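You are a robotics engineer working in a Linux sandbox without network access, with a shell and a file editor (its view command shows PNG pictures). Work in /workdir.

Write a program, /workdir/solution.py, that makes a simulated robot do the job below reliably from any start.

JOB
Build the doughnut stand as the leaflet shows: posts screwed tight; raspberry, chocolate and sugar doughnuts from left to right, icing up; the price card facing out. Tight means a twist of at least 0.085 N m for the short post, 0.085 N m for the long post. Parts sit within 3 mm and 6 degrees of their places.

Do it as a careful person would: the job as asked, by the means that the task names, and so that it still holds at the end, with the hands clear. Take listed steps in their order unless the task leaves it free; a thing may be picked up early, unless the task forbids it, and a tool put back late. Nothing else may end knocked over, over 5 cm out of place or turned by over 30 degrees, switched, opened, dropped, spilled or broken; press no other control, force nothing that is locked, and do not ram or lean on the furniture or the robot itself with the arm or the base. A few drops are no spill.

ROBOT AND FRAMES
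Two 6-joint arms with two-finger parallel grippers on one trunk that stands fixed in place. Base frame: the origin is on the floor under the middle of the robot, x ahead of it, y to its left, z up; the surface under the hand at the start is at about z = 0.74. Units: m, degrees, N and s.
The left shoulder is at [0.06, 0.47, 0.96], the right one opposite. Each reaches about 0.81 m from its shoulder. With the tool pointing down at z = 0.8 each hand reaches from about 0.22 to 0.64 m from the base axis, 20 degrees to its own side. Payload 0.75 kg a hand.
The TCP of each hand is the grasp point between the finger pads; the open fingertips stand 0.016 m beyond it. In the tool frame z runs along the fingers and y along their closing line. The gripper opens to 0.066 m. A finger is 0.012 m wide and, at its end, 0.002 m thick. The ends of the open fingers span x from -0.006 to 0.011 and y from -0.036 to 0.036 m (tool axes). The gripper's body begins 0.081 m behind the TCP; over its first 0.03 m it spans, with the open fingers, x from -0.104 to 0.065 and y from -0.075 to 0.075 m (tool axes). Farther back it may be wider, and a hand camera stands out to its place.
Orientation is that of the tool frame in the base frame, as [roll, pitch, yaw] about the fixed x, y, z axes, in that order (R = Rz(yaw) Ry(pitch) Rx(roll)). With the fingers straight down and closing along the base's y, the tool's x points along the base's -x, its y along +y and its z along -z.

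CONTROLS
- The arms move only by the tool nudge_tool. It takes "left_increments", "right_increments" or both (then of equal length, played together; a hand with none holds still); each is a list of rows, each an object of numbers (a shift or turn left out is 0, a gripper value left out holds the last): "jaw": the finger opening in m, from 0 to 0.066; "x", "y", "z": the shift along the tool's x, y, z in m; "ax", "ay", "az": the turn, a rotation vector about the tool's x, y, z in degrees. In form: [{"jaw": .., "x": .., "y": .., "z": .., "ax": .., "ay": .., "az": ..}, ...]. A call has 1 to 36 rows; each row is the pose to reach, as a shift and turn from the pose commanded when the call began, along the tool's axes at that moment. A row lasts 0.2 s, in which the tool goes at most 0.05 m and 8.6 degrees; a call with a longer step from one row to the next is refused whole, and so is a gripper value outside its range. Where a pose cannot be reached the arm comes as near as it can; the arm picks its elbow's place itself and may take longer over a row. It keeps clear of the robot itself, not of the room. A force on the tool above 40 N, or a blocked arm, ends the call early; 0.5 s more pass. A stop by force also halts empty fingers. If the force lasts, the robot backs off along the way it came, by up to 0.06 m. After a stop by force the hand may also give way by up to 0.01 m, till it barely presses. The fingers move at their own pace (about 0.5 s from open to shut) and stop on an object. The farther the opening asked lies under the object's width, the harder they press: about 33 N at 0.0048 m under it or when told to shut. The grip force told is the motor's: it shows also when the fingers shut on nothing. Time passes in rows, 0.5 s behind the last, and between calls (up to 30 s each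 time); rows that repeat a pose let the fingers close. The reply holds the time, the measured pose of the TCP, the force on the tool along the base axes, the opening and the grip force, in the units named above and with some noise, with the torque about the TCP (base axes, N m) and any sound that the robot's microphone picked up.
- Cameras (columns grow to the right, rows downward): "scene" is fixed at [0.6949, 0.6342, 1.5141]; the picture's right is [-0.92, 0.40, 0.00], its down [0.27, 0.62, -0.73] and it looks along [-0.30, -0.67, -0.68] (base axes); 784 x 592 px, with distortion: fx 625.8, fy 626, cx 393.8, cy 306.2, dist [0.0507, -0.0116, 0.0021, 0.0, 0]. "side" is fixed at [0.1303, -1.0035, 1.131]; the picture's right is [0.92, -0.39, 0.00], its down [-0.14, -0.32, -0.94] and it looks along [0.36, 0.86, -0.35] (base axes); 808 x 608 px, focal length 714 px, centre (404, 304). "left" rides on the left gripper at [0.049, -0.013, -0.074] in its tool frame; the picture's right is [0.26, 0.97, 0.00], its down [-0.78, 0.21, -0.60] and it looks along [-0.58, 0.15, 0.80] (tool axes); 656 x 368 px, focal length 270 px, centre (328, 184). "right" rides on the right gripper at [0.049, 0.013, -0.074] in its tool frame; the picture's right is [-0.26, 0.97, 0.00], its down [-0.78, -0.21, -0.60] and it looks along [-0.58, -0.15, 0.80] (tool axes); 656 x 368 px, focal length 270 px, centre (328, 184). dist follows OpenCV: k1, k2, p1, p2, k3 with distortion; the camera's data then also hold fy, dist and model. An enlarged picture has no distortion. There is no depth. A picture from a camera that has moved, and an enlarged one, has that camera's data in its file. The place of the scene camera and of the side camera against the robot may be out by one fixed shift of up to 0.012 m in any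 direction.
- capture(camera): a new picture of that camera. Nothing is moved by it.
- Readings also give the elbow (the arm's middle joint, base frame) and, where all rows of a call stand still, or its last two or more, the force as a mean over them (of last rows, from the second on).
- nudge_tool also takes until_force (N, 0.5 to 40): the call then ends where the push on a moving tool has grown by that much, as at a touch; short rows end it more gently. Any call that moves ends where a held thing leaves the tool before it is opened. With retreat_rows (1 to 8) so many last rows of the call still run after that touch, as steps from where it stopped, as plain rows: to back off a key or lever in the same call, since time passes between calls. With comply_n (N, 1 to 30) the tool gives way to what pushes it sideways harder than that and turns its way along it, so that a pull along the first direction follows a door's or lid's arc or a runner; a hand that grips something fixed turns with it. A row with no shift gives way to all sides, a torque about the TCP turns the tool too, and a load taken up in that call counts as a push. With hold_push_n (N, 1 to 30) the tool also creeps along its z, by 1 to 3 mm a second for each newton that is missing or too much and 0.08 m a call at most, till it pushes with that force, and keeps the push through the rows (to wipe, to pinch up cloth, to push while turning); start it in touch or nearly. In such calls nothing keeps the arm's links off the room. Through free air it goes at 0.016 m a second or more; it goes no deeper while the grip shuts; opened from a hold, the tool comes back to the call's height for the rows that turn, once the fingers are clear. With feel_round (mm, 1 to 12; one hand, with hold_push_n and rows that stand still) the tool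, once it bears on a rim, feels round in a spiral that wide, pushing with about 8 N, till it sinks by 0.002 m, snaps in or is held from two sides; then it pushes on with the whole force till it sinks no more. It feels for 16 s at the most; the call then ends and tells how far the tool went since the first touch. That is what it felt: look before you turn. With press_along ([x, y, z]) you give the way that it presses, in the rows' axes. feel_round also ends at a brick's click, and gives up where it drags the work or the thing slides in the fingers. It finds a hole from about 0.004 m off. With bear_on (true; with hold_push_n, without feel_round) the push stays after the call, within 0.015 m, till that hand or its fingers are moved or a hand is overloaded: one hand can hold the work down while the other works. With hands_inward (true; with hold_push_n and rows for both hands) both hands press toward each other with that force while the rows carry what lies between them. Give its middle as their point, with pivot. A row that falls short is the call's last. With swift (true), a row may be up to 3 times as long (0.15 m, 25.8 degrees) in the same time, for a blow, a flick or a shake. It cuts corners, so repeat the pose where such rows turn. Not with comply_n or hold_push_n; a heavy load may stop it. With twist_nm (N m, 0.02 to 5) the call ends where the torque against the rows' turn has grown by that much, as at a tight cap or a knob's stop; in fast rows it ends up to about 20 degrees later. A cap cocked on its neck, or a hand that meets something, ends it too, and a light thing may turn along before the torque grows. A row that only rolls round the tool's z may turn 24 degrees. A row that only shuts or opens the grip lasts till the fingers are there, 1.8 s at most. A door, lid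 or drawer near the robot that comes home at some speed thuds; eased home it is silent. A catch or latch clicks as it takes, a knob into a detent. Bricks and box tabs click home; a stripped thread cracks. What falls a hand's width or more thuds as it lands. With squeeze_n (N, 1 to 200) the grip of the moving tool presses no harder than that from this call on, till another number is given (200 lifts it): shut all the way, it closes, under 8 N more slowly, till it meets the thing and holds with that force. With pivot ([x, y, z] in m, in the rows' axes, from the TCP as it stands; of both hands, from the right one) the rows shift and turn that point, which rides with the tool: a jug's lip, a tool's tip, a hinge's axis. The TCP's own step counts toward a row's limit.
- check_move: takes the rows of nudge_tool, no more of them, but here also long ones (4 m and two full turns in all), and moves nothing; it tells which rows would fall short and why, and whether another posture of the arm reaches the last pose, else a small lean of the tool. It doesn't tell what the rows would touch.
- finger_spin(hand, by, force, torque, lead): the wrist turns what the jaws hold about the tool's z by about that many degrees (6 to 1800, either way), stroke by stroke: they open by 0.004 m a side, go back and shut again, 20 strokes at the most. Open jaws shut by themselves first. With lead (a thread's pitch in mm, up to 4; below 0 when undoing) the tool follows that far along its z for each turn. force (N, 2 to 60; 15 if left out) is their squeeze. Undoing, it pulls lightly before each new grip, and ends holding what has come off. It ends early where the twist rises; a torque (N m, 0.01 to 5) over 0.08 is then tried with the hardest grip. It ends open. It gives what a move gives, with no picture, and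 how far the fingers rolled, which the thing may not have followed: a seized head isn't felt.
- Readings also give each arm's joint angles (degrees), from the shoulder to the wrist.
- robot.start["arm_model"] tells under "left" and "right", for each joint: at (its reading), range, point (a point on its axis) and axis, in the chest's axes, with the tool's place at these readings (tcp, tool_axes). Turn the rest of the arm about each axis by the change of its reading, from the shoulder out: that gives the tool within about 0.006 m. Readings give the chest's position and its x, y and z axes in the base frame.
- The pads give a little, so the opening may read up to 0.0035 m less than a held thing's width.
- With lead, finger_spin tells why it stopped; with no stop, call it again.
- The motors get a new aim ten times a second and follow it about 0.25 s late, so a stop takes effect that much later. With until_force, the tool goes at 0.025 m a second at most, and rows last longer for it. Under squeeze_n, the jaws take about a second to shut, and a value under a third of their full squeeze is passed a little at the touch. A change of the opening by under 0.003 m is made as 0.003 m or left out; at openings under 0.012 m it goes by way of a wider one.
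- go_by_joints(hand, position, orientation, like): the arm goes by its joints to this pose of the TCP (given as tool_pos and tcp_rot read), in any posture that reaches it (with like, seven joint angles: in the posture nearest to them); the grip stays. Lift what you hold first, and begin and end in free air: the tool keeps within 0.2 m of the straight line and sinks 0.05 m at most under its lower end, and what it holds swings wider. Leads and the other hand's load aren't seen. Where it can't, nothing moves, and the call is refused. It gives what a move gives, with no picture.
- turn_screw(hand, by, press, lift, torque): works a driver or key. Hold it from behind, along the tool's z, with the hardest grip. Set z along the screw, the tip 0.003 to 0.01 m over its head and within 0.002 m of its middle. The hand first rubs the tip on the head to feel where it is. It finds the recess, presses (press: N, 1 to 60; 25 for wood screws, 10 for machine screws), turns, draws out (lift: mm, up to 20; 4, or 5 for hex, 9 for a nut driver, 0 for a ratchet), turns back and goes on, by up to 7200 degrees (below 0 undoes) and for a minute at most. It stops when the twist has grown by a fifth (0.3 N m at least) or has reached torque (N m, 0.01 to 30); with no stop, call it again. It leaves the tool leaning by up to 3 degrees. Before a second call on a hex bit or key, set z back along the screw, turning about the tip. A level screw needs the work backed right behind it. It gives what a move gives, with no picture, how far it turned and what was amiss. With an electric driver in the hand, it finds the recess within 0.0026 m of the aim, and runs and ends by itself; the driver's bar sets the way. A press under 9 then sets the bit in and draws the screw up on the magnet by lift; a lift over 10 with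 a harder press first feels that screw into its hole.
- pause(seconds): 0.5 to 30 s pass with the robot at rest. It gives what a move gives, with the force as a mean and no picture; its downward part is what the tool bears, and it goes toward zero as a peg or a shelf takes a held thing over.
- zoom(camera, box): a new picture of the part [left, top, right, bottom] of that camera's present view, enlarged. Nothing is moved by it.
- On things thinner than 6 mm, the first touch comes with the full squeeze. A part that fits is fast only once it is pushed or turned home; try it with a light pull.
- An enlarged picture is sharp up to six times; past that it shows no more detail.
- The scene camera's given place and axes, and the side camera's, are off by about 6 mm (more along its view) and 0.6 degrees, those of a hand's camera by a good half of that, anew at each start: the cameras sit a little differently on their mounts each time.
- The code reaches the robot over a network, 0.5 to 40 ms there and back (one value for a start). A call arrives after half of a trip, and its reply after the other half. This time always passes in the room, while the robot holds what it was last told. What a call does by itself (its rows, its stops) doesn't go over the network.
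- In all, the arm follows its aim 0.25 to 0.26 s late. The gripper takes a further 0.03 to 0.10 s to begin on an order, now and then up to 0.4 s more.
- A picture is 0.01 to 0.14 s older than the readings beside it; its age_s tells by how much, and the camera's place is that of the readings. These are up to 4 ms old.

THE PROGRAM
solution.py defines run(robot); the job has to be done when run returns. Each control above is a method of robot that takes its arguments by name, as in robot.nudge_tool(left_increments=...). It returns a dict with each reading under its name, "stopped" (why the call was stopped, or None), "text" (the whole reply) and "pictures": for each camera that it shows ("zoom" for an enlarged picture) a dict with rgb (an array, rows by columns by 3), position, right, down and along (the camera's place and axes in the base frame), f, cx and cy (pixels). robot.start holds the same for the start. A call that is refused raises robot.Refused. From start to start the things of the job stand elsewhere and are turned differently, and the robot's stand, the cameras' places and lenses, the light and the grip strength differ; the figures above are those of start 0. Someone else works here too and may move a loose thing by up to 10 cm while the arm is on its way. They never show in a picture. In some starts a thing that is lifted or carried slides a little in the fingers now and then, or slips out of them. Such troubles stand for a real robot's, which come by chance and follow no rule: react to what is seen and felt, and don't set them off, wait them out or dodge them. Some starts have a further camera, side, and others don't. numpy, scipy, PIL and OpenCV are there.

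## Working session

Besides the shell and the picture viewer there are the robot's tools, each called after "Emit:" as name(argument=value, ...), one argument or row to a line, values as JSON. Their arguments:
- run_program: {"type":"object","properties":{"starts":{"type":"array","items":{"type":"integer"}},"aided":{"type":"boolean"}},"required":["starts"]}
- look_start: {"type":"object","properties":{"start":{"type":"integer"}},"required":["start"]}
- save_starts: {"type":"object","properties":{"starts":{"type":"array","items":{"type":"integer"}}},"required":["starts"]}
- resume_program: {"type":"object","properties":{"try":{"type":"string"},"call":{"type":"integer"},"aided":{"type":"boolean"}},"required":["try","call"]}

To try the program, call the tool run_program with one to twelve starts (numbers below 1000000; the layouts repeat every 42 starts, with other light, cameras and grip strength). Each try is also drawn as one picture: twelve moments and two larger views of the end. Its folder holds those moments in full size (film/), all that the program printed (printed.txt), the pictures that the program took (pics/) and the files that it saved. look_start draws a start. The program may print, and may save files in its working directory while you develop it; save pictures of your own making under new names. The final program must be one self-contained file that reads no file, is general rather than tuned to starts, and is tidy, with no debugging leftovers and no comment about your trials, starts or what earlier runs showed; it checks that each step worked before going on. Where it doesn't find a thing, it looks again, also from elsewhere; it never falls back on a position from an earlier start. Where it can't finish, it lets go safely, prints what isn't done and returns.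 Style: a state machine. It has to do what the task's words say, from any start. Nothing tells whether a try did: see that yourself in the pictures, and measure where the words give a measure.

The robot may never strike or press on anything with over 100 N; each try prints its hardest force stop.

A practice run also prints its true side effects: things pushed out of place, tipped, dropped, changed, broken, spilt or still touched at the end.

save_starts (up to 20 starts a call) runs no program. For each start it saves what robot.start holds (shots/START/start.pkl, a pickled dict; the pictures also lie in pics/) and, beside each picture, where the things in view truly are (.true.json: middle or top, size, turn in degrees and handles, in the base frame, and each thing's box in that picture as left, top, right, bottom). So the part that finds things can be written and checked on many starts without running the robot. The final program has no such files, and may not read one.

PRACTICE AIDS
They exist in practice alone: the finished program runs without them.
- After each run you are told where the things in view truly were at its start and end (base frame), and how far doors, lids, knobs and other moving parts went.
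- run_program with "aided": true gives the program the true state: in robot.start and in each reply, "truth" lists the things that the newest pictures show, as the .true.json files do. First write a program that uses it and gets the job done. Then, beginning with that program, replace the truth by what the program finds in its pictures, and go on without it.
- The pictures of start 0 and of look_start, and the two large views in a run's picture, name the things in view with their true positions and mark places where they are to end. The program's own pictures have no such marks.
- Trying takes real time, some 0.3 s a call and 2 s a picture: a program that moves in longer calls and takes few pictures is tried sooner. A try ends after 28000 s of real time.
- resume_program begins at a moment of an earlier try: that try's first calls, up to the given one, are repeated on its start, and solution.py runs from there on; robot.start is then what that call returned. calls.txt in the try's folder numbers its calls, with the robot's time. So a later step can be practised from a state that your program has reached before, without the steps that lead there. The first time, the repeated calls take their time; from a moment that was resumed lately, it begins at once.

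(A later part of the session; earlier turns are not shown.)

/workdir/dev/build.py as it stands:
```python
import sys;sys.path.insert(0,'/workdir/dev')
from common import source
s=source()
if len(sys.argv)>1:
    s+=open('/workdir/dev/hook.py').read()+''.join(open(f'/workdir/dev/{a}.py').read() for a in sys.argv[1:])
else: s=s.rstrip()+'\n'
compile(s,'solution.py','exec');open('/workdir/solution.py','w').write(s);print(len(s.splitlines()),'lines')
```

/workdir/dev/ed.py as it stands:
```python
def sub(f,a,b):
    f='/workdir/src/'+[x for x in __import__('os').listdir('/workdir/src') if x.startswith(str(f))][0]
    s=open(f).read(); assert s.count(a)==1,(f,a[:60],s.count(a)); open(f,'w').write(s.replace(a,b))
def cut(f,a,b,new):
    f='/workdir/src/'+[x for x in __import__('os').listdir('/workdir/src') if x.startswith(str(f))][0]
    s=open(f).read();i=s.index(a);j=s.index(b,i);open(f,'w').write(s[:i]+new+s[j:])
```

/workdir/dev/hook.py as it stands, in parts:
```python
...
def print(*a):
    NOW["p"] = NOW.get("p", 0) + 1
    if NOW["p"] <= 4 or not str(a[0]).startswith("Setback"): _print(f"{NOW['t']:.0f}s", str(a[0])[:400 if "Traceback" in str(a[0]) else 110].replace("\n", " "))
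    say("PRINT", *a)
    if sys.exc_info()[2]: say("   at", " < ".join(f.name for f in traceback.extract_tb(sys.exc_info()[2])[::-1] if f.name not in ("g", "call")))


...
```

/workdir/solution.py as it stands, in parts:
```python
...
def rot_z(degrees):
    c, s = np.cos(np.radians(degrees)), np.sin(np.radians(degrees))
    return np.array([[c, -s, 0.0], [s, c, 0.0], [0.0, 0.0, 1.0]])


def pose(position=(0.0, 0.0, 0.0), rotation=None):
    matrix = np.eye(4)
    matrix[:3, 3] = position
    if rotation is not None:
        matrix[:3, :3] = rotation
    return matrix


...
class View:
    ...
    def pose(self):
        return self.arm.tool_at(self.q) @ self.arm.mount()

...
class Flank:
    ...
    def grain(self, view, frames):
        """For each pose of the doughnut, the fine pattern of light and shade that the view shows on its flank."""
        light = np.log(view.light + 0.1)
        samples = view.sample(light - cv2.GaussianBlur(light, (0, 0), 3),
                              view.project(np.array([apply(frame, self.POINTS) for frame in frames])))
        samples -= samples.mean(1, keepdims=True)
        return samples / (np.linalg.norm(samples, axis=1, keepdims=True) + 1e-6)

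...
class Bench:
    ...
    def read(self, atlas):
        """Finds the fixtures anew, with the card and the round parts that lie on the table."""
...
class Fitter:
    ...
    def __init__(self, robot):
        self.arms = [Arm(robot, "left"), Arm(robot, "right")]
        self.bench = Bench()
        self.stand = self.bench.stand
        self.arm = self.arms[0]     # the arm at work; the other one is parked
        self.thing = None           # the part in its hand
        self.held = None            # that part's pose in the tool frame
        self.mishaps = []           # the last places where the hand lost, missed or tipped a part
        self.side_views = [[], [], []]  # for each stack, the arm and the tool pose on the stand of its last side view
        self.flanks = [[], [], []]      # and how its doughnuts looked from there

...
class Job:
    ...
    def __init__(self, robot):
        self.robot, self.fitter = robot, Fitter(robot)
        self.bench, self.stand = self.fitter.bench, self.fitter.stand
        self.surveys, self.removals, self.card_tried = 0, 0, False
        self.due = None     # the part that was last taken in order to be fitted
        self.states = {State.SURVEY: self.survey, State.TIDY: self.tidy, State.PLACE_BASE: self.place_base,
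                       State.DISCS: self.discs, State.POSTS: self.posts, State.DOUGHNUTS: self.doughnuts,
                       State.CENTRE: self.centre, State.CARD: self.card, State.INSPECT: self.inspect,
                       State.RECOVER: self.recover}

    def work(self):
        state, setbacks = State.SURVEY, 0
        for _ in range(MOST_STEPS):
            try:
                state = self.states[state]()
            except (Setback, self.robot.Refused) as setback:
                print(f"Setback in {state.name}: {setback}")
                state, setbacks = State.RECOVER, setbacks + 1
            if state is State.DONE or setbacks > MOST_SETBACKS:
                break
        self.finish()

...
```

```bash
cd /workdir; python3 dev/build.py; awk 'length>130' solution.py | wc -l; awk '{ if (length>m) m=length } END {print m}' solution.py; python3 -m pyflakes solution.py 2>&1 | head; python3 - <<'EOF'
import ast,re,collections
s=open('/workdir/solution.py').read()
t=ast.parse(s)
names=set()
for n in ast.walk(t):
    if isinstance(n,(ast.FunctionDef,ast.ClassDef)): names.add(n.name)
    if isinstance(n,ast.Name) and isinstance(n.ctx,ast.Store): names.add(n.id)
    if isinstance(n,ast.Attribute) and isinstance(n.ctx,ast.Store): names.add(n.attr)
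    if isinstance(n,ast.arg): names.add(n.arg)
    if isinstance(n,ast.alias): names.add(n.asname or n.name)
c=collections.Counter(re.findall(r'\w+',s))
print([n for n in names if c[n]<2])
# unused locals / args
for f in ast.walk(t):
    if isinstance(f,ast.FunctionDef):
        st={n.id for n in ast.walk(f) if isinstance(n,ast.Name) and isinstance(n.ctx,ast.Store)}|{a.arg for a in f.args.args}
        ld={n.id for n in ast.walk(f) if isinstance(n,ast.Name) and isinstance(n.ctx,ast.Load)}
        u=st-ld-{'_','self'}
        if u: print(f.name,u)
EOF
grep -n -i "trial\|start [0-9]\|debug\|truth\|earlier run\|open(\|pickle\|TODO" solution.py; sed -n 304,352p src/70_skills.py
```

```text
2791 lines
1
131
python3.13: No module named pyflakes
[]
            if self.thing.kind == "card":
                self.set_down(self.bench.holder @ pose((0.0, 0.0, HOLDER_FLOOR)))
            else:
                self.put_aside()

    def ferry(self, thing, arm, rotation, spot):
        """Moves a part to a spot, having seen that the spot is bare."""
        self.use(arm)
        around = apply(spot, lathe([(radius, 0.005) for radius in (0.01, 0.02, 0.03)], 12))
        for view in self.look_at(spot[:3, 3], 0.25):
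            bare = view.sample(view.ground, view.project(around[None])).mean()
            if bare < 0.6 and flat_distance(spot[:3, 3], thing.place) > 0.08:
                raise Setback("a spot that seemed free is taken")
        if self.pick(arm, thing, rotation):
            self.set_down(spot)

    def drag(self, arm, grip, shift):
        """Pulls the base along the table by one of its studs."""
        self.use(arm)
        arm.jaw, before = 0.03, self.stand.pose
        self.go(shifted(grip, 0.05 * UP))
        grip = self.see_base(arm.look()) @ inverse(before) @ grip
        arm.line(shifted(grip, 0.008 * UP), 0.03)
        arm.line(grip, 0.01)
        arm.settle(grip, tries=3)
        arm.grip(0.0, rows=5)
        arm.haul(shift)
        arm.grip(0.0, rows=2)
        made = arm.tool[:3, 3] - grip[:3, 3]
        arm.grip(0.03)
        arm.line(shifted(arm.tool, 0.04 * UP))
        stud = min(STUDS, key=lambda stud: flat_distance(apply(before, stud), grip[:3, 3]))
        centres, turns = dragged(planar(before[:3, 3]), planar(before[:3, 0]), planar(stud), planar(made) / DRAG_STEP / 20)
        self.stand.pose = pose((centres[-1].real, centres[-1].imag, MARBLE), rot_z(np.angle(turns[-1], deg=True)))
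        self.find_base(self.stand.pose)
        if np.max(flat_distance(apply(before, STUDS), self.stand.place(STUDS))) < 0.005:
            raise Setback("the base does not follow the pull")

    # ---- fitting the parts
    def plan_seat(self, local, hover):
        return plan_put(self.arm, self.bench, self.thing, self.held, self.stand.pose @ pose(local), hover, caution=0.3)

    def hover_over(self, local, hover):
        """Brings the held part over its place on the stand and looks; gives the part's pose there, as now seen."""
        for _ in range(3):
            tool = self.plan_seat(local, hover)[1]
            if tool is None:
                raise Setback(f"there is no room to fit the {self.thing.kind}")
            seat = inverse(self.stand.pose) @ tool @ self.held
```

```bash
cd /workdir; awk 'length>130 {print FILENAME": "$0}' src/*; cat src/60_bench.py; sed -n 1,143p src/65_plan.py
```

```text
src/58_things.py:         likeness = self.grain(view, [base @ pose(self.place + shift, rot_z(self.facing)) for shift in self.SHIFTS]) @ self.grains.T
# ---------------------------------------------------------------- what is known of the table
SURVEY_SPOTS = ((0.33, 0.55), (0.50, 0.58), (0.66, 0.52), (0.68, 0.28), (0.50, 0.32), (0.33, 0.28),
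                (0.33, 0.02), (0.50, 0.04), (0.66, 0.02))
FLOORS = (TABLE + 0.002, TABLE + 0.014, MARBLE, MARBLE + 0.012)     # the heights at which a fallen part is sought
BLANKET = prism((0.5, 0.0), 0.875, (2.0, 2.0))              # covers all that stands on the table, but the leaflet
FAR_SIDE = prism((1.11, 0.0), 1.05, (0.5, 1.0), slope=0.3)  # covers the leaflet, wherever it stands


def box_on_table(frame, size):
    return prism(frame[:3, 3], TABLE + size[2], size[:2] / 2, yaw=heading(frame[:3, 0]))


def footprint_gap(places, obstacle):
    """The level distance from places to an obstacle's foot."""
    points = np.concatenate([places[..., :2], np.full(places.shape[:-1] + (1,), TABLE - 1.0)], -1)
    return clearance(points[..., None, :], [np.r_[obstacle[:8], 0.0]])


class Bench:
    """The table with all that is on it, and how far the stand is built."""

    def __init__(self):
        self.stand, self.things = Stand(), []
        self.rack = self.holder = self.leaflet = self.tray = self.margins = None
        self.built = [[], [], []]                   # the kinds of the parts on each stud, from the bottom up
        self.turns = [0.0, 0.0, 0.0]                # how far each post has been turned
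        self.twists = [0.0, 0.0, 0.0]               # the twist that each post was felt to withstand
        self.card_in_slot = self.inspected = False
        self.offsets = [0.0, 0.0, 0.0]              # how far each top doughnut lay off its post's middle at the end
        self.awry = [False, False, False]           # whether each stack has a wrong doughnut, or a shifted lower one
        self.unchecked = None                       # the stud whose stack has changed since it was last seen

    def stack_top(self, stud):
        """The height at which the next doughnut comes to lie on this stud."""
        return MARBLE + DISC_HEIGHT + RING_HEIGHT * sum(kind in FLAVOURS for kind in self.built[stud])

    def fixtures(self):
        behind = apply(self.leaflet, (0.1, 0.0, 0.0))
        leaflet = prism(behind, TABLE + LEAFLET[1], (0.1, LEAFLET[0] / 2), yaw=heading(self.leaflet[:3, 0]),
                        slope=LEAFLET_LEAN)
        return [leaflet, box_on_table(self.rack, RACK), box_on_table(self.holder, HOLDER + 0.008 * UP), self.tray]

    def stand_obstacles(self):
        yaw = heading(self.stand.pose[:3, 0])
        parts = [prism(self.stand.pose[:3, 3], MARBLE, SLAB[:2] / 2, yaw=yaw),
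                 prism(self.stand.place(SLOT), MARBLE + (CARD[2] if self.card_in_slot else BRASS[2]),
                       BRASS[:2] / 2, yaw=yaw)]
        for stud, kinds in enumerate(self.built):
            place = self.stand.place(STUDS[stud])
            height = DISC_HEIGHT + POST_LENGTHS[POSTS[stud]] + 0.002 if len(kinds) > 1 else STUD_HEIGHT
            parts.append(prism(place, MARBLE + height, radius=POST_RADIUS if len(kinds) > 1 else 0.003))
            if kinds:
                parts.append(prism(place, self.stack_top(stud), radius=RING_RADIUS))
        return parts

    def obstacles(self, but=(), under=None):
        """All that stands on the table, but the given things and what lies under the given place."""
        if self.holder is None:
            return TRUNK + [BLANKET, FAR_SIDE]
        parts = TRUNK + self.fixtures() + self.stand_obstacles()
        parts += [thing.obstacle() for thing in self.things if thing not in but]
        return [part for part in parts if under is None or part[2] > under[2] + 0.002 or footprint_gap(under, part) > -0.002]

    def floor_at(self, place):
        """The height of what a round part rests on here; half way at the tray's edge."""
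        if footprint_gap(np.asarray(place), self.stand_obstacles()[0]) < 0:
            return MARBLE
        return TABLE + (TRAY - TABLE) * ramp(footprint_gap(np.asarray(place), self.tray), 0.024, -0.004)

    def lies_flat(self, thing):
        """Whether a round part lies level on the bare table or tray, clear of all that it could lean on."""
        gaps = [footprint_gap(thing.place, part) for part in self.obstacles(but=[thing]) if part is not self.tray]
        return (thing.pose[2, 2] > 0.998 and thing.place[2] < TRAY + 0.002 and min(gaps) > 0.024
                and not -0.008 < footprint_gap(thing.place, self.tray) < 0.028)

    def wanted(self, kind):
        """How many of a kind the stand still lacks; any doughnut that is not in sight may lie overturned."""
        if kind == OVERTURNED:
            return sum(map(self.missing, FLAVOURS))
        return PART_COUNTS[kind] - sum(kinds.count(kind) for kinds in self.built)

    def loose(self, kind):
        """The surest sightings of a kind, no more of them than are still wanted."""
        return [thing for thing in self.things if thing.kind == kind][:self.wanted(kind)]

    def missing(self, kind):
        return self.wanted(kind) - len(self.loose(kind))

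    def parts(self):
        return [thing for kind in KINDS for thing in self.loose(kind)]

    def strays(self):
        """The parts that lie awry or icing down, or on top of something."""
        return [thing for thing in self.parts() if thing.kind != "card"
                and (thing.kind == OVERTURNED or not thing.is_upright or thing.place[2] > TRAY + 0.01)]

    def adopt(self, thing):
        """Takes note of a part that has been found; False if it is known already or none of its kind is missing."""
        known = self.parts()
        if not self.missing(thing.kind) or any(np.linalg.norm(other.middle - thing.middle) < 0.012 for other in known):
            return False
        self.things = [thing] + [other for other in self.things
                                 if other in known or flat_distance(other.place, thing.place) > 0.04]
        return True

    def open_floor(self):
        """The cells of the map where a loose part can be."""
        behind = apply(inverse(self.leaflet), np.dstack([MAP, np.zeros(MAP.shape[:2])]))[..., 0]
        return (self.margins > 0) & (behind < 0.2)

    def read(self, atlas):
        """Finds the fixtures anew, with the card and the round parts that lie on the table."""
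        if self.tray is None:
            self.leaflet, self.margins = spot_leaflet(atlas), table_margins(atlas)
        self.tray = spot_tray(atlas)
        allowed = self.open_floor() & (footprint_gap(MAP, self.stand_obstacles()[0]) > 0.01)
        self.read_rack(atlas, allowed)
        allowed &= footprint_gap(MAP, box_on_table(self.rack, RACK)) > 0.012
        sightings = spot_round_things(atlas, allowed)
        self.read_holder(atlas, allowed, sightings)
        self.things = [Thing(kind, pose(np.r_[place, self.floor_at(place)])) for kind, place, _ in sightings
                       if footprint_gap(place, box_on_table(self.holder, HOLDER)) > 0.012]
        if not self.card_in_slot:
            self.things.append(Thing("card", self.holder @ pose((0.0, 0.0, HOLDER_FLOOR))))

    def read_posts(self, atlas):
        """Sees which posts stand in the rack, and which stand loose on their studs."""
        feet = [self.rack @ pose((x, 0.0, RACK_FLOOR)) for x in RACK_HOLES]
        self.things += [Thing(kind, foot) for foot in feet for kind in [atlas.post_at(foot[:3, 3])] if kind]
        for stud, kinds in enumerate(self.built):
            if kinds and not self.twists[stud]:
                stands = atlas.post_at(self.stand.place(STUDS[stud] + THREAD_START * UP)) is not None
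                kinds[1:], self.turns[stud] = [POSTS[stud]] * stands, self.turns[stud] * stands

    def seek(self, kind, views):
        """The likeliest sightings of a part that has fallen or has been put aside."""
        tall = self.stand_obstacles()[1:] + [thing.obstacle() for thing in self.things if thing.kind in POSTS]
        known = tall + self.fixtures()[1:3]
        atlas = Atlas(views, [prism_points(part, self.floor_at(part[:2]), 0.003) for part in known])
        allowed = self.open_floor()
        allowed &= np.min([footprint_gap(MAP, part) for part in known + self.fixtures()[:1]], axis=0) > 0.003
        allowed &= np.min([flat_distance(MAP, shoulder) for shoulder in SHOULDERS.values()], axis=0) < 0.76
        for thing in self.parts():
            allowed &= flat_distance(MAP, thing.place) > (0.035 if kind in POSTS else 0.025)
        if kind in POSTS:
            place, score = spot_standing_post(atlas, allowed)
            foot = np.r_[place, self.floor_at(place)]
            sightings = [(pose(foot), score * (atlas.post_at(foot) == kind))]
            sightings += [spot_lying_post(atlas, POST_LENGTHS[kind], floor, allowed) for floor in FLOORS]
        else:
            sightings = [(pose(np.r_[place, floor]), score) for floor in FLOORS
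                         for seen, place, score in spot_round_things(atlas, allowed, floor, "plain", 0.3)
                         if (seen == "disc") == (kind == "disc")]
        return [Thing(kind, frame) for frame, score in sorted(sightings, key=lambda sighting: -sighting[1])[:3] if score > 0.3]

    def read_rack(self, atlas, allowed):
        guess, score = spot_block(RACK, *(atlas.layer(rating, TABLE + RACK[2]) for rating in ("warm", "ground")), allowed)
        if score < 0.55:
            raise Setback("the rack of posts is not in sight")
        self.rack = fit_shape(atlas.nearest(guess[:3, 3], 6), RACK_SHAPE, guess, (0.01, 0.01, 0.0002, 0.01, 0.01, 4),
                              rate_rack, (0.012, 0.005, 0.003))[0]

    def read_holder(self, atlas, allowed, sightings):
        likely = allowed * (1.0 if self.holder is None else flat_distance(MAP, self.holder[:3, 3]) < 0.13)
        for _, place, score in sightings:
            likely = likely * (1 - 0.5 * ramp(score, 0.8, 0.9) * (flat_distance(MAP, place) < 0.04))
        warm, ground = (atlas.layer(rating, TABLE + HOLDER[2]) for rating in ("warm", "ground"))
        holder, score = spot_block(HOLDER, np.maximum(warm, 0.8 * (1 - ground)), ground, likely)
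        if score > 0.55:
            self.holder = holder
        elif self.holder is None:
            raise Setback("the card's holder is not in sight")


# ---------------------------------------------------------------- planning: how to take a part and how to put it
APPROACH, UPRIGHT_REACH, WRIST_REACH, MOST_MOVES = 0.065, 0.567, 156, 5
TILTS = (0, 10, 20, 30, 38, 45, 50)
SLAB_SPOTS = block((-0.12, -0.03, 0.0), (0.12, 0.05, 0.0), 0.03)


def awkwardness(arm, tools, opening, obstacles, caution=1.0):
    """What it costs to pass through these tool poses; infinite if it cannot be done with the due margins."""
    joints = [arm.joints_for(tool) for tool in tools]
    if any(q is None for q in joints):
        return np.inf
    spare = np.minimum(joints - JOINT_LOW - (0, 0, 6, 0, 0, 0), JOINT_HIGH - joints).min()
    if spare < 2.0 * caution:
        return np.inf
    points = hand_points(opening)
    placed = np.array([apply(tool, points) for tool in tools])
    room = clearance(placed, obstacles).min()
    if room < 0.003 * caution or placed[..., 2].min() < TABLE - 0.001 or placed[:, :len(HAND_BODY), 2].min() < TABLE + 0.014:
        return np.inf
    return (4 * ramp(room, 0.016, 0.003) ** 2 + 2 * ramp(spare, 16.0, 2.0)
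            + abs(joints[0][3]) / 60 + abs(joints[0][5]) / 150)


def cheapest(options):
    """Of (cost, choice) pairs the one that costs least; (inf, None) if none can be done."""
    return min((option for option in options if option[0] < np.inf), key=lambda option: option[0],
               default=(np.inf, None))


def pick_options(arm, bench, thing, tilt, without=(), caution=1.0):
    """The cost and the tool rotation of each grip on a part with this tilt, maybe without some of its neighbours."""
    obstacles = bench.obstacles(but=(thing, *without), under=thing.place)
    for rotation in thing.grip_rotations(tilt):
        grip = thing.grip_pose(rotation)
        tools = [grip @ pose((0.0, 0.0, -back)) for back in (0.0, 0.02, APPROACH)] + [shifted(grip, 0.04 * UP)]
        yield awkwardness(arm, tools, thing.open_jaw, obstacles, caution) + 4 * abs(rotation[2, 1]), rotation


def plan_pick(arm, bench, thing, tilt, without=(), caution=1.0):
    return cheapest(pick_options(arm, bench, thing, tilt, without, caution))


def unseen_marble(arm, tool, stand):
    """The share of the marble that the hand's camera misses from this tool pose."""
    local = apply(inverse(tool @ arm.mount()), stand.place(SLAB_SPOTS))
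    return np.mean(np.any(np.abs(local[:, :2]) * HAND_FOCAL > local[:, 2:] * HAND_PICTURE / 2, axis=1))


def plan_glance(arm, bench):
    """A tool pose close to the present one from which more of the marble shows."""
    obstacles = bench.obstacles()
    tools = [shifted(arm.tool, (x, y, 0.03)) @ pose(rotation=rot_y(tilt))
             for x in (-0.03, 0.0, 0.03) for y in (-0.03, 0.0, 0.03) for tilt in (0, 10)]
    return cheapest((awkwardness(arm, [tool], arm.opening, obstacles) + 30 * unseen_marble(arm, tool, bench.stand), tool)
                    for tool in tools if clearance(apply(tool, moving_points(arm)), obstacles) > 0.01)[1]


def plan_put(arm, bench, thing, held, target, hover, on_stand=True, caution=1.0):
    """The cost and the tool pose of the best way to lower a held part on to the target from hover above it.

    A part may be let go a little above its place, where the hand would meet the table or the post's top.
    """
    obstacles = bench.obstacles(but=[thing], under=target[:3, 3])
    if not on_stand:
        target = shifted(target, max(0.0, -apply(inverse(held), hand_points(thing.release_jaw))[:, 2].min()) * UP)

    def option(spin):
        tool = target @ pose(rotation=rot_z(spin)) @ inverse(held)
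        above = shifted(tool, hover * UP)
        unseen = unseen_marble(arm, above, bench.stand) if on_stand else 0.0
        for drop in (0.0, 0.006, 0.012, 0.018) if on_stand and thing.is_ring else (0.0,):
            low = shifted(tool, drop * UP)
            tools = [low, shifted(low, 0.02 * UP), shifted(low, 0.05 * UP), above, low @ pose((0.0, 0.0, -0.04))]
            cost = awkwardness(arm, tools, thing.release_jaw, obstacles, caution)
            yield cost + drop / 0.006 + 3 * unseen, low
            if cost < 2.0:
                return

    spins = (0,) if thing.kind == "card" else range(0, 360, 10)
    return cheapest(choice for spin in spins for choice in option(spin))


def fitting_tilts(thing):
    """The tilts of the hand with which a part can be fitted, or turned over."""
    return {"card": (0, -12, 12, 24), "disc": TILTS[:2], OVERTURNED: TILTS[-1:]}.get(thing.kind, TILTS[:-1])


def ferry_tilts(thing):
    """The tilts of the hand against a part with which it can be set down upright."""
    return TILTS if thing.is_upright else TILTS + (-15, -30) if thing.is_round else (45, 55, 65, 75, -45, -55, -65)


def plan_fitting(arm, bench, thing, target, hover, caution=1.0):
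    """The cost and the tool rotation of a grip with which a part can go straight to its place on the stand.

    Only for the card does it matter there from which side it was taken.
    """
    def options(tilt):
        grips = list(pick_options(arm, bench, thing, tilt, caution=caution))
        for cost, rotation in grips if thing.kind == "card" else [cheapest(grips)]:
            if cost < np.inf:
                put = plan_put(arm, bench, thing, thing.in_grip(thing.grip_pose(rotation)), target, hover, caution=caution)[0]
                yield cost + put + abs(tilt) / 12 + 3 * (tilt > 30), rotation

    return cheapest(option for tilt in fitting_tilts(thing) if thing.is_upright for option in options(tilt))


def best_fitting(arm, bench, thing, target, hover):
    """What fitting a round part would cost if it lay handy for this arm."""
    return min(tilt / 12 + plan_put(arm, bench, thing, inverse(thing.grip_pose(tool_rotation(0, tilt))) @ thing.pose,
                                    target, hover)[0] for tilt in TILTS[:3])


def plan_looks(bench, looks, working):
    """Of (handicap, arm, tool pose) looks at the stand up to four unlike ones, the best first: arm and tool pose."""
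    obstacles, ways = bench.obstacles(), []
    options = [(handicap + awkwardness(arm, [tool], WIDE_OPEN, obstacles) + 3 * unseen_marble(arm, tool, bench.stand)
                + 4 * (arm is not working) + 12 * bench.stand.dazzles(arm), (arm, tool)) for handicap, arm, tool in looks]
    while len(ways) < 4 and (way := cheapest(options)[1]) is not None:
        ways.append(way)
        options = [(cost + 5 * (arm is way[0]), (arm, tool)) for cost, (arm, tool) in options
                   if arm is not way[0] or tool[:3, 1] @ way[1][:3, 1] < 0.6]
    return ways


def plan_overhead(arms, bench, eye, working):
    """Ways to look down from this place."""
    rotations = [tool_rotation(azimuth, tilt) for azimuth in range(0, 360, 15) for tilt in (-17, -24, -31)]
    return plan_looks(bench, [(0.0, arm, pose(eye - rotation @ arm.mount()[:3, 3], rotation))
                              for arm in arms for rotation in rotations], working)


def plan_facing(arms, bench, card, working):
    """Ways to see a face of the card in its slot: its front or, steeply over the stacks, its back."""
    def look(arm, rotation):
        tool = tool_seeing(arm, card.middle, 0.2, rotation)
        beside, behind, above = apply(inverse(card.pose) @ tool, arm.mount()[:3, 3])
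        return min(30 * abs(behind / above + 0.47), 6 + 30 * abs(behind / above - 0.33)) + 3 * abs(beside / above), arm, tool

    return plan_looks(bench, [look(arm, tool_rotation(azimuth, tilt) @ rot_z(turn)) for arm in arms for turn in (-50, 0, 50)
                              for azimuth in range(0, 360, 20) for tilt in (0, 15, 30, 45)], working)
```

```bash
cd /workdir/dev; cat > e.py <<'EOF'
from ed import *
sub(58,'''        likeness = self.grain(view, [base @ pose(self.place + shift, rot_z(self.facing)) for shift in self.SHIFTS]) @ self.grains.T
''','''        frames = [base @ pose(self.place + shift, rot_z(self.facing)) for shift in self.SHIFTS]
        likeness = self.grain(view, frames) @ self.grains.T
''')
sub(80,'''        self.due = None     # the part that was last taken in order to be fitted
''','''        self.due = None                                                 # the part that was last taken in order to be fitted
        self.troubles = Setback, robot.Refused, ValueError, cv2.error   # the last two: nothing can be fitted to a picture
''')
sub(80,'''            except (Setback, self.robot.Refused) as setback:
                print(f"Setback in''','''            except self.troubles as setback:
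                print(f"Setback in''')
sub(80,'''            except (Setback, self.robot.Refused) as setback:
                print(f"Setback at''','''            except self.troubles as setback:
                print(f"Setback at''')
sub(70,'''        self.arm = self.arms[0]     # the arm at work; the other one is parked
        self.thing = None           # the part in its hand
        self.held = None            # that part's pose in the tool frame
        self.mishaps = []           # the last''','''        self.arm = self.arms[0]         # the arm at work; the other one is parked
        self.thing = None               # the part in its hand
        self.held = None                # that part's pose in the tool frame
        self.mishaps = []               # the last''')
EOF
python3 e.py; cd ..; python3 dev/build.py; awk 'length>130' solution.py | wc -l; python3 -c "import solution"; rm -rf src_060; cp -r src src_060
```

```text
2793 lines
0
```

Emit:
run_program(
  starts=[32,33,34,35,36],
)

```text
start 32: the program ran to its end; ended at 2553 s after 1682 calls; force stops 0; side effects: none; picture: runs/060_start32/film.png
truly, at the start (base frame, m): marble stand base middle [0.547, -0.064, 0.762], turned -8.0 degrees; price card middle [0.388, 0.287, 0.775], turned -106.0 degrees; slate disc middle [0.638, 0.091, 0.744], turned -111.0 degrees; mini raspberry doughnut middle [0.435, -0.318, 0.756], turned 90.0 degrees; mini raspberry doughnut middle [0.644, -0.315, 0.756], turned 103.0 degrees; mini raspberry doughnut middle [0.473, -0.522, 0.75], turned -47.0 degrees; slate disc middle [0.401, 0.148, 0.744], turned 178.0 degrees; mini chocolate doughnut middle [0.35, -0.318, 0.756], turned -69.0 degrees; mini chocolate doughnut middle [0.564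, -0.223, 0.756], turned -37.0 degrees; mini chocolate doughnut middle [0.52, -0.403, 0.756], turned 65.0 degrees; mini chocolate doughnut middle [0.435, -0.233, 0.756], turned 132.0 degrees; slate disc middle [0.508, 0.13, 0.744], turned -120.0 degrees; mini sugar doughnut middle [0.435, -0.403, 0.756], turned -161.0 degrees; mini sugar doughnut middle [0.64, -0.407, 0.756], turned 1.0 degrees; mini sugar doughnut middle [0.52, -0.318, 0.756], turned -27.0 degrees; short post middle [0.542, 0.308, 0.79], turned -109.0 degrees
truly, at the end (base frame, m): marble stand base middle [0.429, 0.108, 0.762], turned 12.0 degrees; price card middle [0.439, 0.06, 0.791], turned 12.0 degrees; slate disc middle [0.509, 0.146, 0.772], turned -1.0 degrees; mini raspberry doughnut middle [0.342, 0.113, 0.808], turned 123.0 degrees; mini raspberry doughnut middle [0.341, 0.111, 0.829], turned 152.0 degrees; mini raspberry doughnut middle [0.341, 0.112, 0.787], turned -12.0 degrees; slate disc middle [0.425, 0.129, 0.772], turned 130.0 degrees; mini chocolate doughnut middle [0.425, 0.129, 0.808], turned 7.0 degrees; mini chocolate doughnut middle [0.426, 0.13, 0.85], turned -28.0 degrees; mini chocolate doughnut middle [0.425, 0.13, 0.829], turned 108.0 degrees; mini chocolate doughnut middle [0.425, 0.129, 0.787], turned 118.0 degrees; slate disc middle [0.342, 0.111, 0.772], turned -139.0 degrees; mini sugar doughnut middle [0.507, 0.146, 0.808], turned 179.0 degrees; mini sugar doughnut middle [0.508, 0.146, 0.829], turned -16.0 degrees; mini sugar doughnut middle [0.508, 0.145, 0.787], turned -57.0 degrees; short post middle [0.508, 0.146, 0.819], turned 155.0 degrees
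Setback in PLACE_BASE: the base does not follow the pull
Setback in DOUGHNUTS: the chocolate is not where it was
Not done: the post of the raspberry place was felt to hold only 0.07 N m.

start 33: the program ran to its end; ended at 1612 s after 1023 calls; force stops 0; side effects: none; picture: runs/060_start33/film.png
truly, at the start (base frame, m): marble stand base middle [0.496, -0.014, 0.762], turned -89.0 degrees; price card middle [0.463, 0.241, 0.775], turned -113.0 degrees; slate disc middle [0.549, 0.436, 0.744], turned -60.0 degrees; mini raspberry doughnut middle [0.45, -0.365, 0.756], turned 99.0 degrees; mini raspberry doughnut middle [0.618, -0.339, 0.756], turned 166.0 degrees; mini raspberry doughnut middle [0.299, -0.509, 0.75], turned 12.0 degrees; slate disc middle [0.635, 0.119, 0.744], turned -1.0 degrees; mini chocolate doughnut middle [0.357, -0.365, 0.756], turned 18.0 degrees; mini chocolate doughnut middle [0.558, -0.255, 0.756], turned -81.0 degrees; mini chocolate doughnut middle [0.547, -0.436, 0.756], turned 74.0 degrees; mini chocolate doughnut middle [0.437, -0.281, 0.756], turned 141.0 degrees; slate disc middle [0.364, 0.017, 0.744], turned -168.0 degrees; mini sugar doughnut middle [0.463, -0.449, 0.756], turned -152.0 degrees; mini sugar doughnut middle [0.665, -0.422, 0.756], turned 6.0 degrees; mini sugar doughnut middle [0.534, -0.352, 0.756], turned -18.0 degrees; short post middle [0.597, 0.277, 0.79], turned -87.0 degrees
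truly, at the end (base frame, m): marble stand base middle [0.376, 0.033, 0.762], turned -89.0 degrees; price card middle [0.328, 0.033, 0.791], turned -88.0 degrees; slate disc middle [0.396, 0.119, 0.772], turned -109.0 degrees; mini raspberry doughnut middle [0.396, 0.119, 0.808], turned 50.0 degrees; mini raspberry doughnut middle [0.395, 0.12, 0.787], turned -156.0 degrees; mini raspberry doughnut middle [0.397, 0.119, 0.829], turned 169.0 degrees; slate disc middle [0.4, -0.051, 0.772], turned -71.0 degrees; mini chocolate doughnut middle [0.398, 0.034, 0.85], turned 51.0 degrees; mini chocolate doughnut middle [0.398, 0.033, 0.787], turned -55.0 degrees; mini chocolate doughnut middle [0.397, 0.035, 0.808], turned 117.0 degrees; mini chocolate doughnut middle [0.398, 0.035, 0.829], turned 161.0 degrees; slate disc middle [0.397, 0.035, 0.772], turned -157.0 degrees; mini sugar doughnut middle [0.4, -0.052, 0.787], turned -88.0 degrees; mini sugar doughnut middle [0.401, -0.049, 0.829], turned 56.0 degrees; mini sugar doughnut middle [0.4, -0.05, 0.808], turned 43.0 degrees; short post middle [0.396, 0.119, 0.819], turned -133.0 degrees
The doughnut stand is built.

start 34: the program ran to its end; ended at 1687 s after 1062 calls; force stops 0; side effects: none; picture: runs/060_start34/film.png
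truly, at the start (base frame, m): marble stand base middle [0.451, -0.036, 0.762], turned 94.0 degrees; price card middle [0.351, 0.296, 0.775], turned -79.0 degrees; slate disc middle [0.412, 0.471, 0.744], turned -97.0 degrees; mini raspberry doughnut middle [0.469, -0.317, 0.756], turned 90.0 degrees; mini raspberry doughnut middle [0.655, -0.267, 0.756], turned 123.0 degrees; mini raspberry doughnut middle [0.342, -0.444, 0.754], turned 89.0 degrees; slate disc middle [0.445, 0.28, 0.744], turned -104.0 degrees; mini chocolate doughnut middle [0.384, -0.318, 0.756], turned -69.0 degrees; mini chocolate doughnut middle [0.554, -0.232, 0.756], turned -2.0 degrees; mini chocolate doughnut middle [0.554, -0.402, 0.756], turned 65.0 degrees; mini chocolate doughnut middle [0.469, -0.232, 0.756], turned 132.0 degrees; slate disc middle [0.633, 0.115, 0.744], turned 106.0 degrees; mini sugar doughnut middle [0.459, -0.411, 0.756], turned -149.0 degrees; mini sugar doughnut middle [0.666, -0.439, 0.756], turned -172.0 degrees; mini sugar doughnut middle [0.554, -0.317, 0.756], turned -27.0 degrees; short post middle [0.565, 0.316, 0.79], turned -91.0 degrees
truly, at the end (base frame, m): marble stand base middle [0.386, 0.049, 0.762], turned 89.0 degrees; price card middle [0.434, 0.048, 0.791], turned 89.0 degrees; slate disc middle [0.362, -0.035, 0.772], turned -89.0 degrees; mini raspberry doughnut middle [0.362, -0.038, 0.808], turned 108.0 degrees; mini raspberry doughnut middle [0.363, -0.036, 0.829], turned 162.0 degrees; mini raspberry doughnut middle [0.364, -0.035, 0.787], turned 124.0 degrees; slate disc middle [0.364, 0.05, 0.772], turned -95.0 degrees; mini chocolate doughnut middle [0.365, 0.049, 0.829], turned -49.0 degrees; mini chocolate doughnut middle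 [0.365, 0.05, 0.85], turned 20.0 degrees; mini chocolate doughnut middle [0.364, 0.049, 0.787], turned 114.0 degrees; mini chocolate doughnut middle [0.363, 0.049, 0.808], turned 161.0 degrees; slate disc middle [0.366, 0.135, 0.772], turned 84.0 degrees; mini sugar doughnut middle [0.367, 0.134, 0.808], turned -151.0 degrees; mini sugar doughnut middle [0.366, 0.135, 0.829], turned -159.0 degrees; mini sugar doughnut middle [0.367, 0.136, 0.787], turned -26.0 degrees; short post middle [0.363, -0.036, 0.819], turned -105.0 degrees
The doughnut stand is built.

start 35: the program ran to its end; ended at 1839 s after 1165 calls; force stops 0; side effects: none; picture: runs/060_start35/film.png
truly, at the start (base frame, m): marble stand base middle [0.422, 0.191, 0.762], turned -14.0 degrees; price card middle [0.279, 0.446, 0.775], turned -56.0 degrees; slate disc middle [0.354, 0.604, 0.744], turned 36.0 degrees; mini raspberry doughnut middle [0.38, -0.229, 0.756], turned 98.0 degrees; mini raspberry doughnut middle [0.549, -0.207, 0.756], turned 165.0 degrees; mini raspberry doughnut middle [0.284, -0.355, 0.756], turned 154.0 degrees; slate disc middle [0.599, 0.467, 0.744], turned -52.0 degrees; mini chocolate doughnut middle [0.29, -0.221, 0.756], turned 169.0 degrees; mini chocolate doughnut middle [0.453, -0.134, 0.756], turned 6.0 degrees; mini chocolate doughnut middle [0.476, -0.302, 0.756], turned 73.0 degrees; mini chocolate doughnut middle [0.369, -0.145, 0.756], turned 140.0 degrees; slate disc middle [0.296, 0.007, 0.744], turned -89.0 degrees; mini sugar doughnut middle [0.391, -0.313, 0.756], turned -153.0 degrees; mini sugar doughnut middle [0.65, -0.321, 0.75], turned -52.0 degrees; mini sugar doughnut middle [0.452, -0.213, 0.756], turned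 3.0 degrees; short post middle [0.414, 0.411, 0.79], turned -112.0 degrees
truly, at the end (base frame, m): marble stand base middle [0.422, 0.191, 0.762], turned -14.0 degrees; price card middle [0.41, 0.145, 0.791], turned -14.0 degrees; slate disc middle [0.345, 0.232, 0.772], turned -28.0 degrees; mini raspberry doughnut middle [0.344, 0.233, 0.787], turned 132.0 degrees; mini raspberry doughnut middle [0.345, 0.233, 0.829], turned -150.0 degrees; mini raspberry doughnut middle [0.344, 0.233, 0.808], turned -141.0 degrees; slate disc middle [0.509, 0.192, 0.772], turned 175.0 degrees; mini chocolate doughnut middle [0.428, 0.212, 0.808], turned -165.0 degrees; mini chocolate doughnut middle [0.427, 0.214, 0.85], turned -39.0 degrees; mini chocolate doughnut middle [0.428, 0.214, 0.829], turned 75.0 degrees; mini chocolate doughnut middle [0.426, 0.212, 0.787], turned -163.0 degrees; slate disc middle [0.427, 0.212, 0.772], turned -133.0 degrees; mini sugar doughnut middle [0.51, 0.192, 0.808], turned 143.0 degrees; mini sugar doughnut middle [0.51, 0.192, 0.829], turned -96.0 degrees; mini sugar doughnut middle [0.511, 0.191, 0.787], turned -70.0 degrees; short post middle [0.51, 0.192, 0.819], turned 113.0 degrees
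Setback in DISCS: the left arm was stopped: stopped in row 8 (left hand): the held thing left the tool; the commanded pose is now the measured one
Setback in POSTS: the short post is not where it was
The doughnut stand is built.

start 36: the program ran to its end; ended at 1829 s after 1171 calls; force stops 0; side effects: none; picture: runs/060_start36/film.png
truly, at the start (base frame, m): marble stand base middle [0.462, 0.033, 0.762], turned 55.0 degrees; price card middle [0.412, 0.4, 0.775], turned -104.0 degrees; slate disc middle [0.419, 0.505, 0.744], turned -105.0 degrees; mini raspberry doughnut middle [0.405, -0.259, 0.756], turned 89.0 degrees; mini raspberry doughnut middle [0.582, -0.242, 0.756], turned -88.0 degrees; mini raspberry doughnut middle [0.307, -0.402, 0.754], turned 43.0 degrees; slate disc middle [0.345, 0.239, 0.744], turned -97.0 degrees; mini chocolate doughnut middle [0.303, -0.263, 0.756], turned 17.0 degrees; mini chocolate doughnut middle [0.492, -0.176, 0.756], turned -3.0 degrees; mini chocolate doughnut middle [0.488, -0.346, 0.756], turned 64.0 degrees; mini chocolate doughnut middle [0.407, -0.174, 0.756], turned 131.0 degrees; slate disc middle [0.436, 0.28, 0.744], turned -129.0 degrees; mini sugar doughnut middle [0.403, -0.344, 0.756], turned -162.0 degrees; mini sugar doughnut middle [0.57, -0.436, 0.75], turned -102.0 degrees; mini sugar doughnut middle [0.49, -0.261, 0.756], turned -28.0 degrees; short post middle [0.567, 0.307, 0.79], turned -109.0 degrees
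truly, at the end (base frame, m): marble stand base middle [0.385, 0.076, 0.762], turned 56.0 degrees; price card middle [0.425, 0.049, 0.791], turned 56.0 degrees; slate disc middle [0.32, 0.017, 0.772], turned -128.0 degrees; mini raspberry doughnut middle [0.318, 0.016, 0.787], turned 75.0 degrees; mini raspberry doughnut middle [0.32, 0.017, 0.808], turned -78.0 degrees; mini raspberry doughnut middle [0.319, 0.018, 0.829], turned -58.0 degrees; slate disc middle [0.367, 0.087, 0.772], turned -111.0 degrees; mini chocolate doughnut middle [0.367, 0.088, 0.829], turned 92.0 degrees; mini chocolate doughnut middle [0.367, 0.088, 0.787], turned 31.0 degrees; mini chocolate doughnut middle [0.366, 0.089, 0.85], turned 151.0 degrees; mini chocolate doughnut middle [0.368, 0.088, 0.808], turned -171.0 degrees; slate disc middle [0.414, 0.159, 0.772], turned -173.0 degrees; mini sugar doughnut middle [0.415, 0.158, 0.787], turned -92.0 degrees; mini sugar doughnut middle [0.415, 0.159, 0.829], turned -53.0 degrees; mini sugar doughnut middle [0.415, 0.159, 0.808], turned 55.0 degrees; short post middle [0.414, 0.159, 0.819], turned -175.0 degrees
Setback in DISCS: the left arm was stopped: stopped in row 5 (left hand): the held thing left the tool; the commanded pose is now the measured one
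Setback in DISCS: the disc is not where it was
Setback in DOUGHNUTS: the right arm was stopped: stopped in row 10 (right hand): the held thing left the tool; the commanded pose is now the measured one
The doughnut stand is built.
```

```bash
cd /workdir; ls runs/060_start32; grep -n "twist" runs/060_start32/calls.txt | cut -c1-260 | head -40; head -c 1200 runs/060_start32/calls.txt
```

```text
calls.txt
film
film.png
pics
printed.txt
solution.py
1 0.8 s go_by_joints
2 3.5 s nudge_tool
3 4.3 s go_by_joints
4 8.4 s nudge_tool
5 8.4 s capture
6 11.0 s nudge_tool
7 11.0 s capture
8 13.2 s nudge_tool
9 13.2 s capture
10 15.6 s nudge_tool
11 15.6 s capture
12 17.8 s nudge_tool
13 17.8 s capture
14 20.2 s nudge_tool
15 20.2 s capture
16 23.4 s nudge_tool
17 23.4 s capture
18 25.6 s nudge_tool
19 25.6 s capture
20 28.2 s nudge_tool
21 28.2 s capture
22 32.6 s nudge_tool
23 32.6 s capture
24 35.8 s nudge_tool
25 35.8 s capture
26 39.9 s nudge_tool
27 39.9 s capture
28 42.9 s nudge_tool
29 42.9 s capture
30 47.1 s nudge_tool
31 47.1 s capture
32 50.9 s nudge_tool
33 50.9 s capture
34 52.9 s nudge_tool
35 52.9 s capture
36 60.7 s nudge_tool
37 63.1 s nudge_tool
38 63.1 s capture
39 74.0 s nudge_tool
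40 76.4 s nudge_tool
41 78.1 s nudge_tool
42 78.1 s capture
43 80.9 s nudge_tool
44 81.0 s capture
45 83.1 s nudge_tool
46 83.2 s capture
47 85.6 s nudge_tool
48 85.7 s capture
49 87.8 s nudge_tool
50 87.9 s capture
51 90.2 s nudge_tool
52 90.3 s capture
53 93.5 s nudge_tool
54 93.5 s capture
55 95.7 s nudge_tool
56 95.7 s capture
57 98.1 s nudge_tool
58 98.1 s capture
59 101.3 s nudge_tool
60 101.3 s capture
61 104.9 s nudge_tool
62 104.
```

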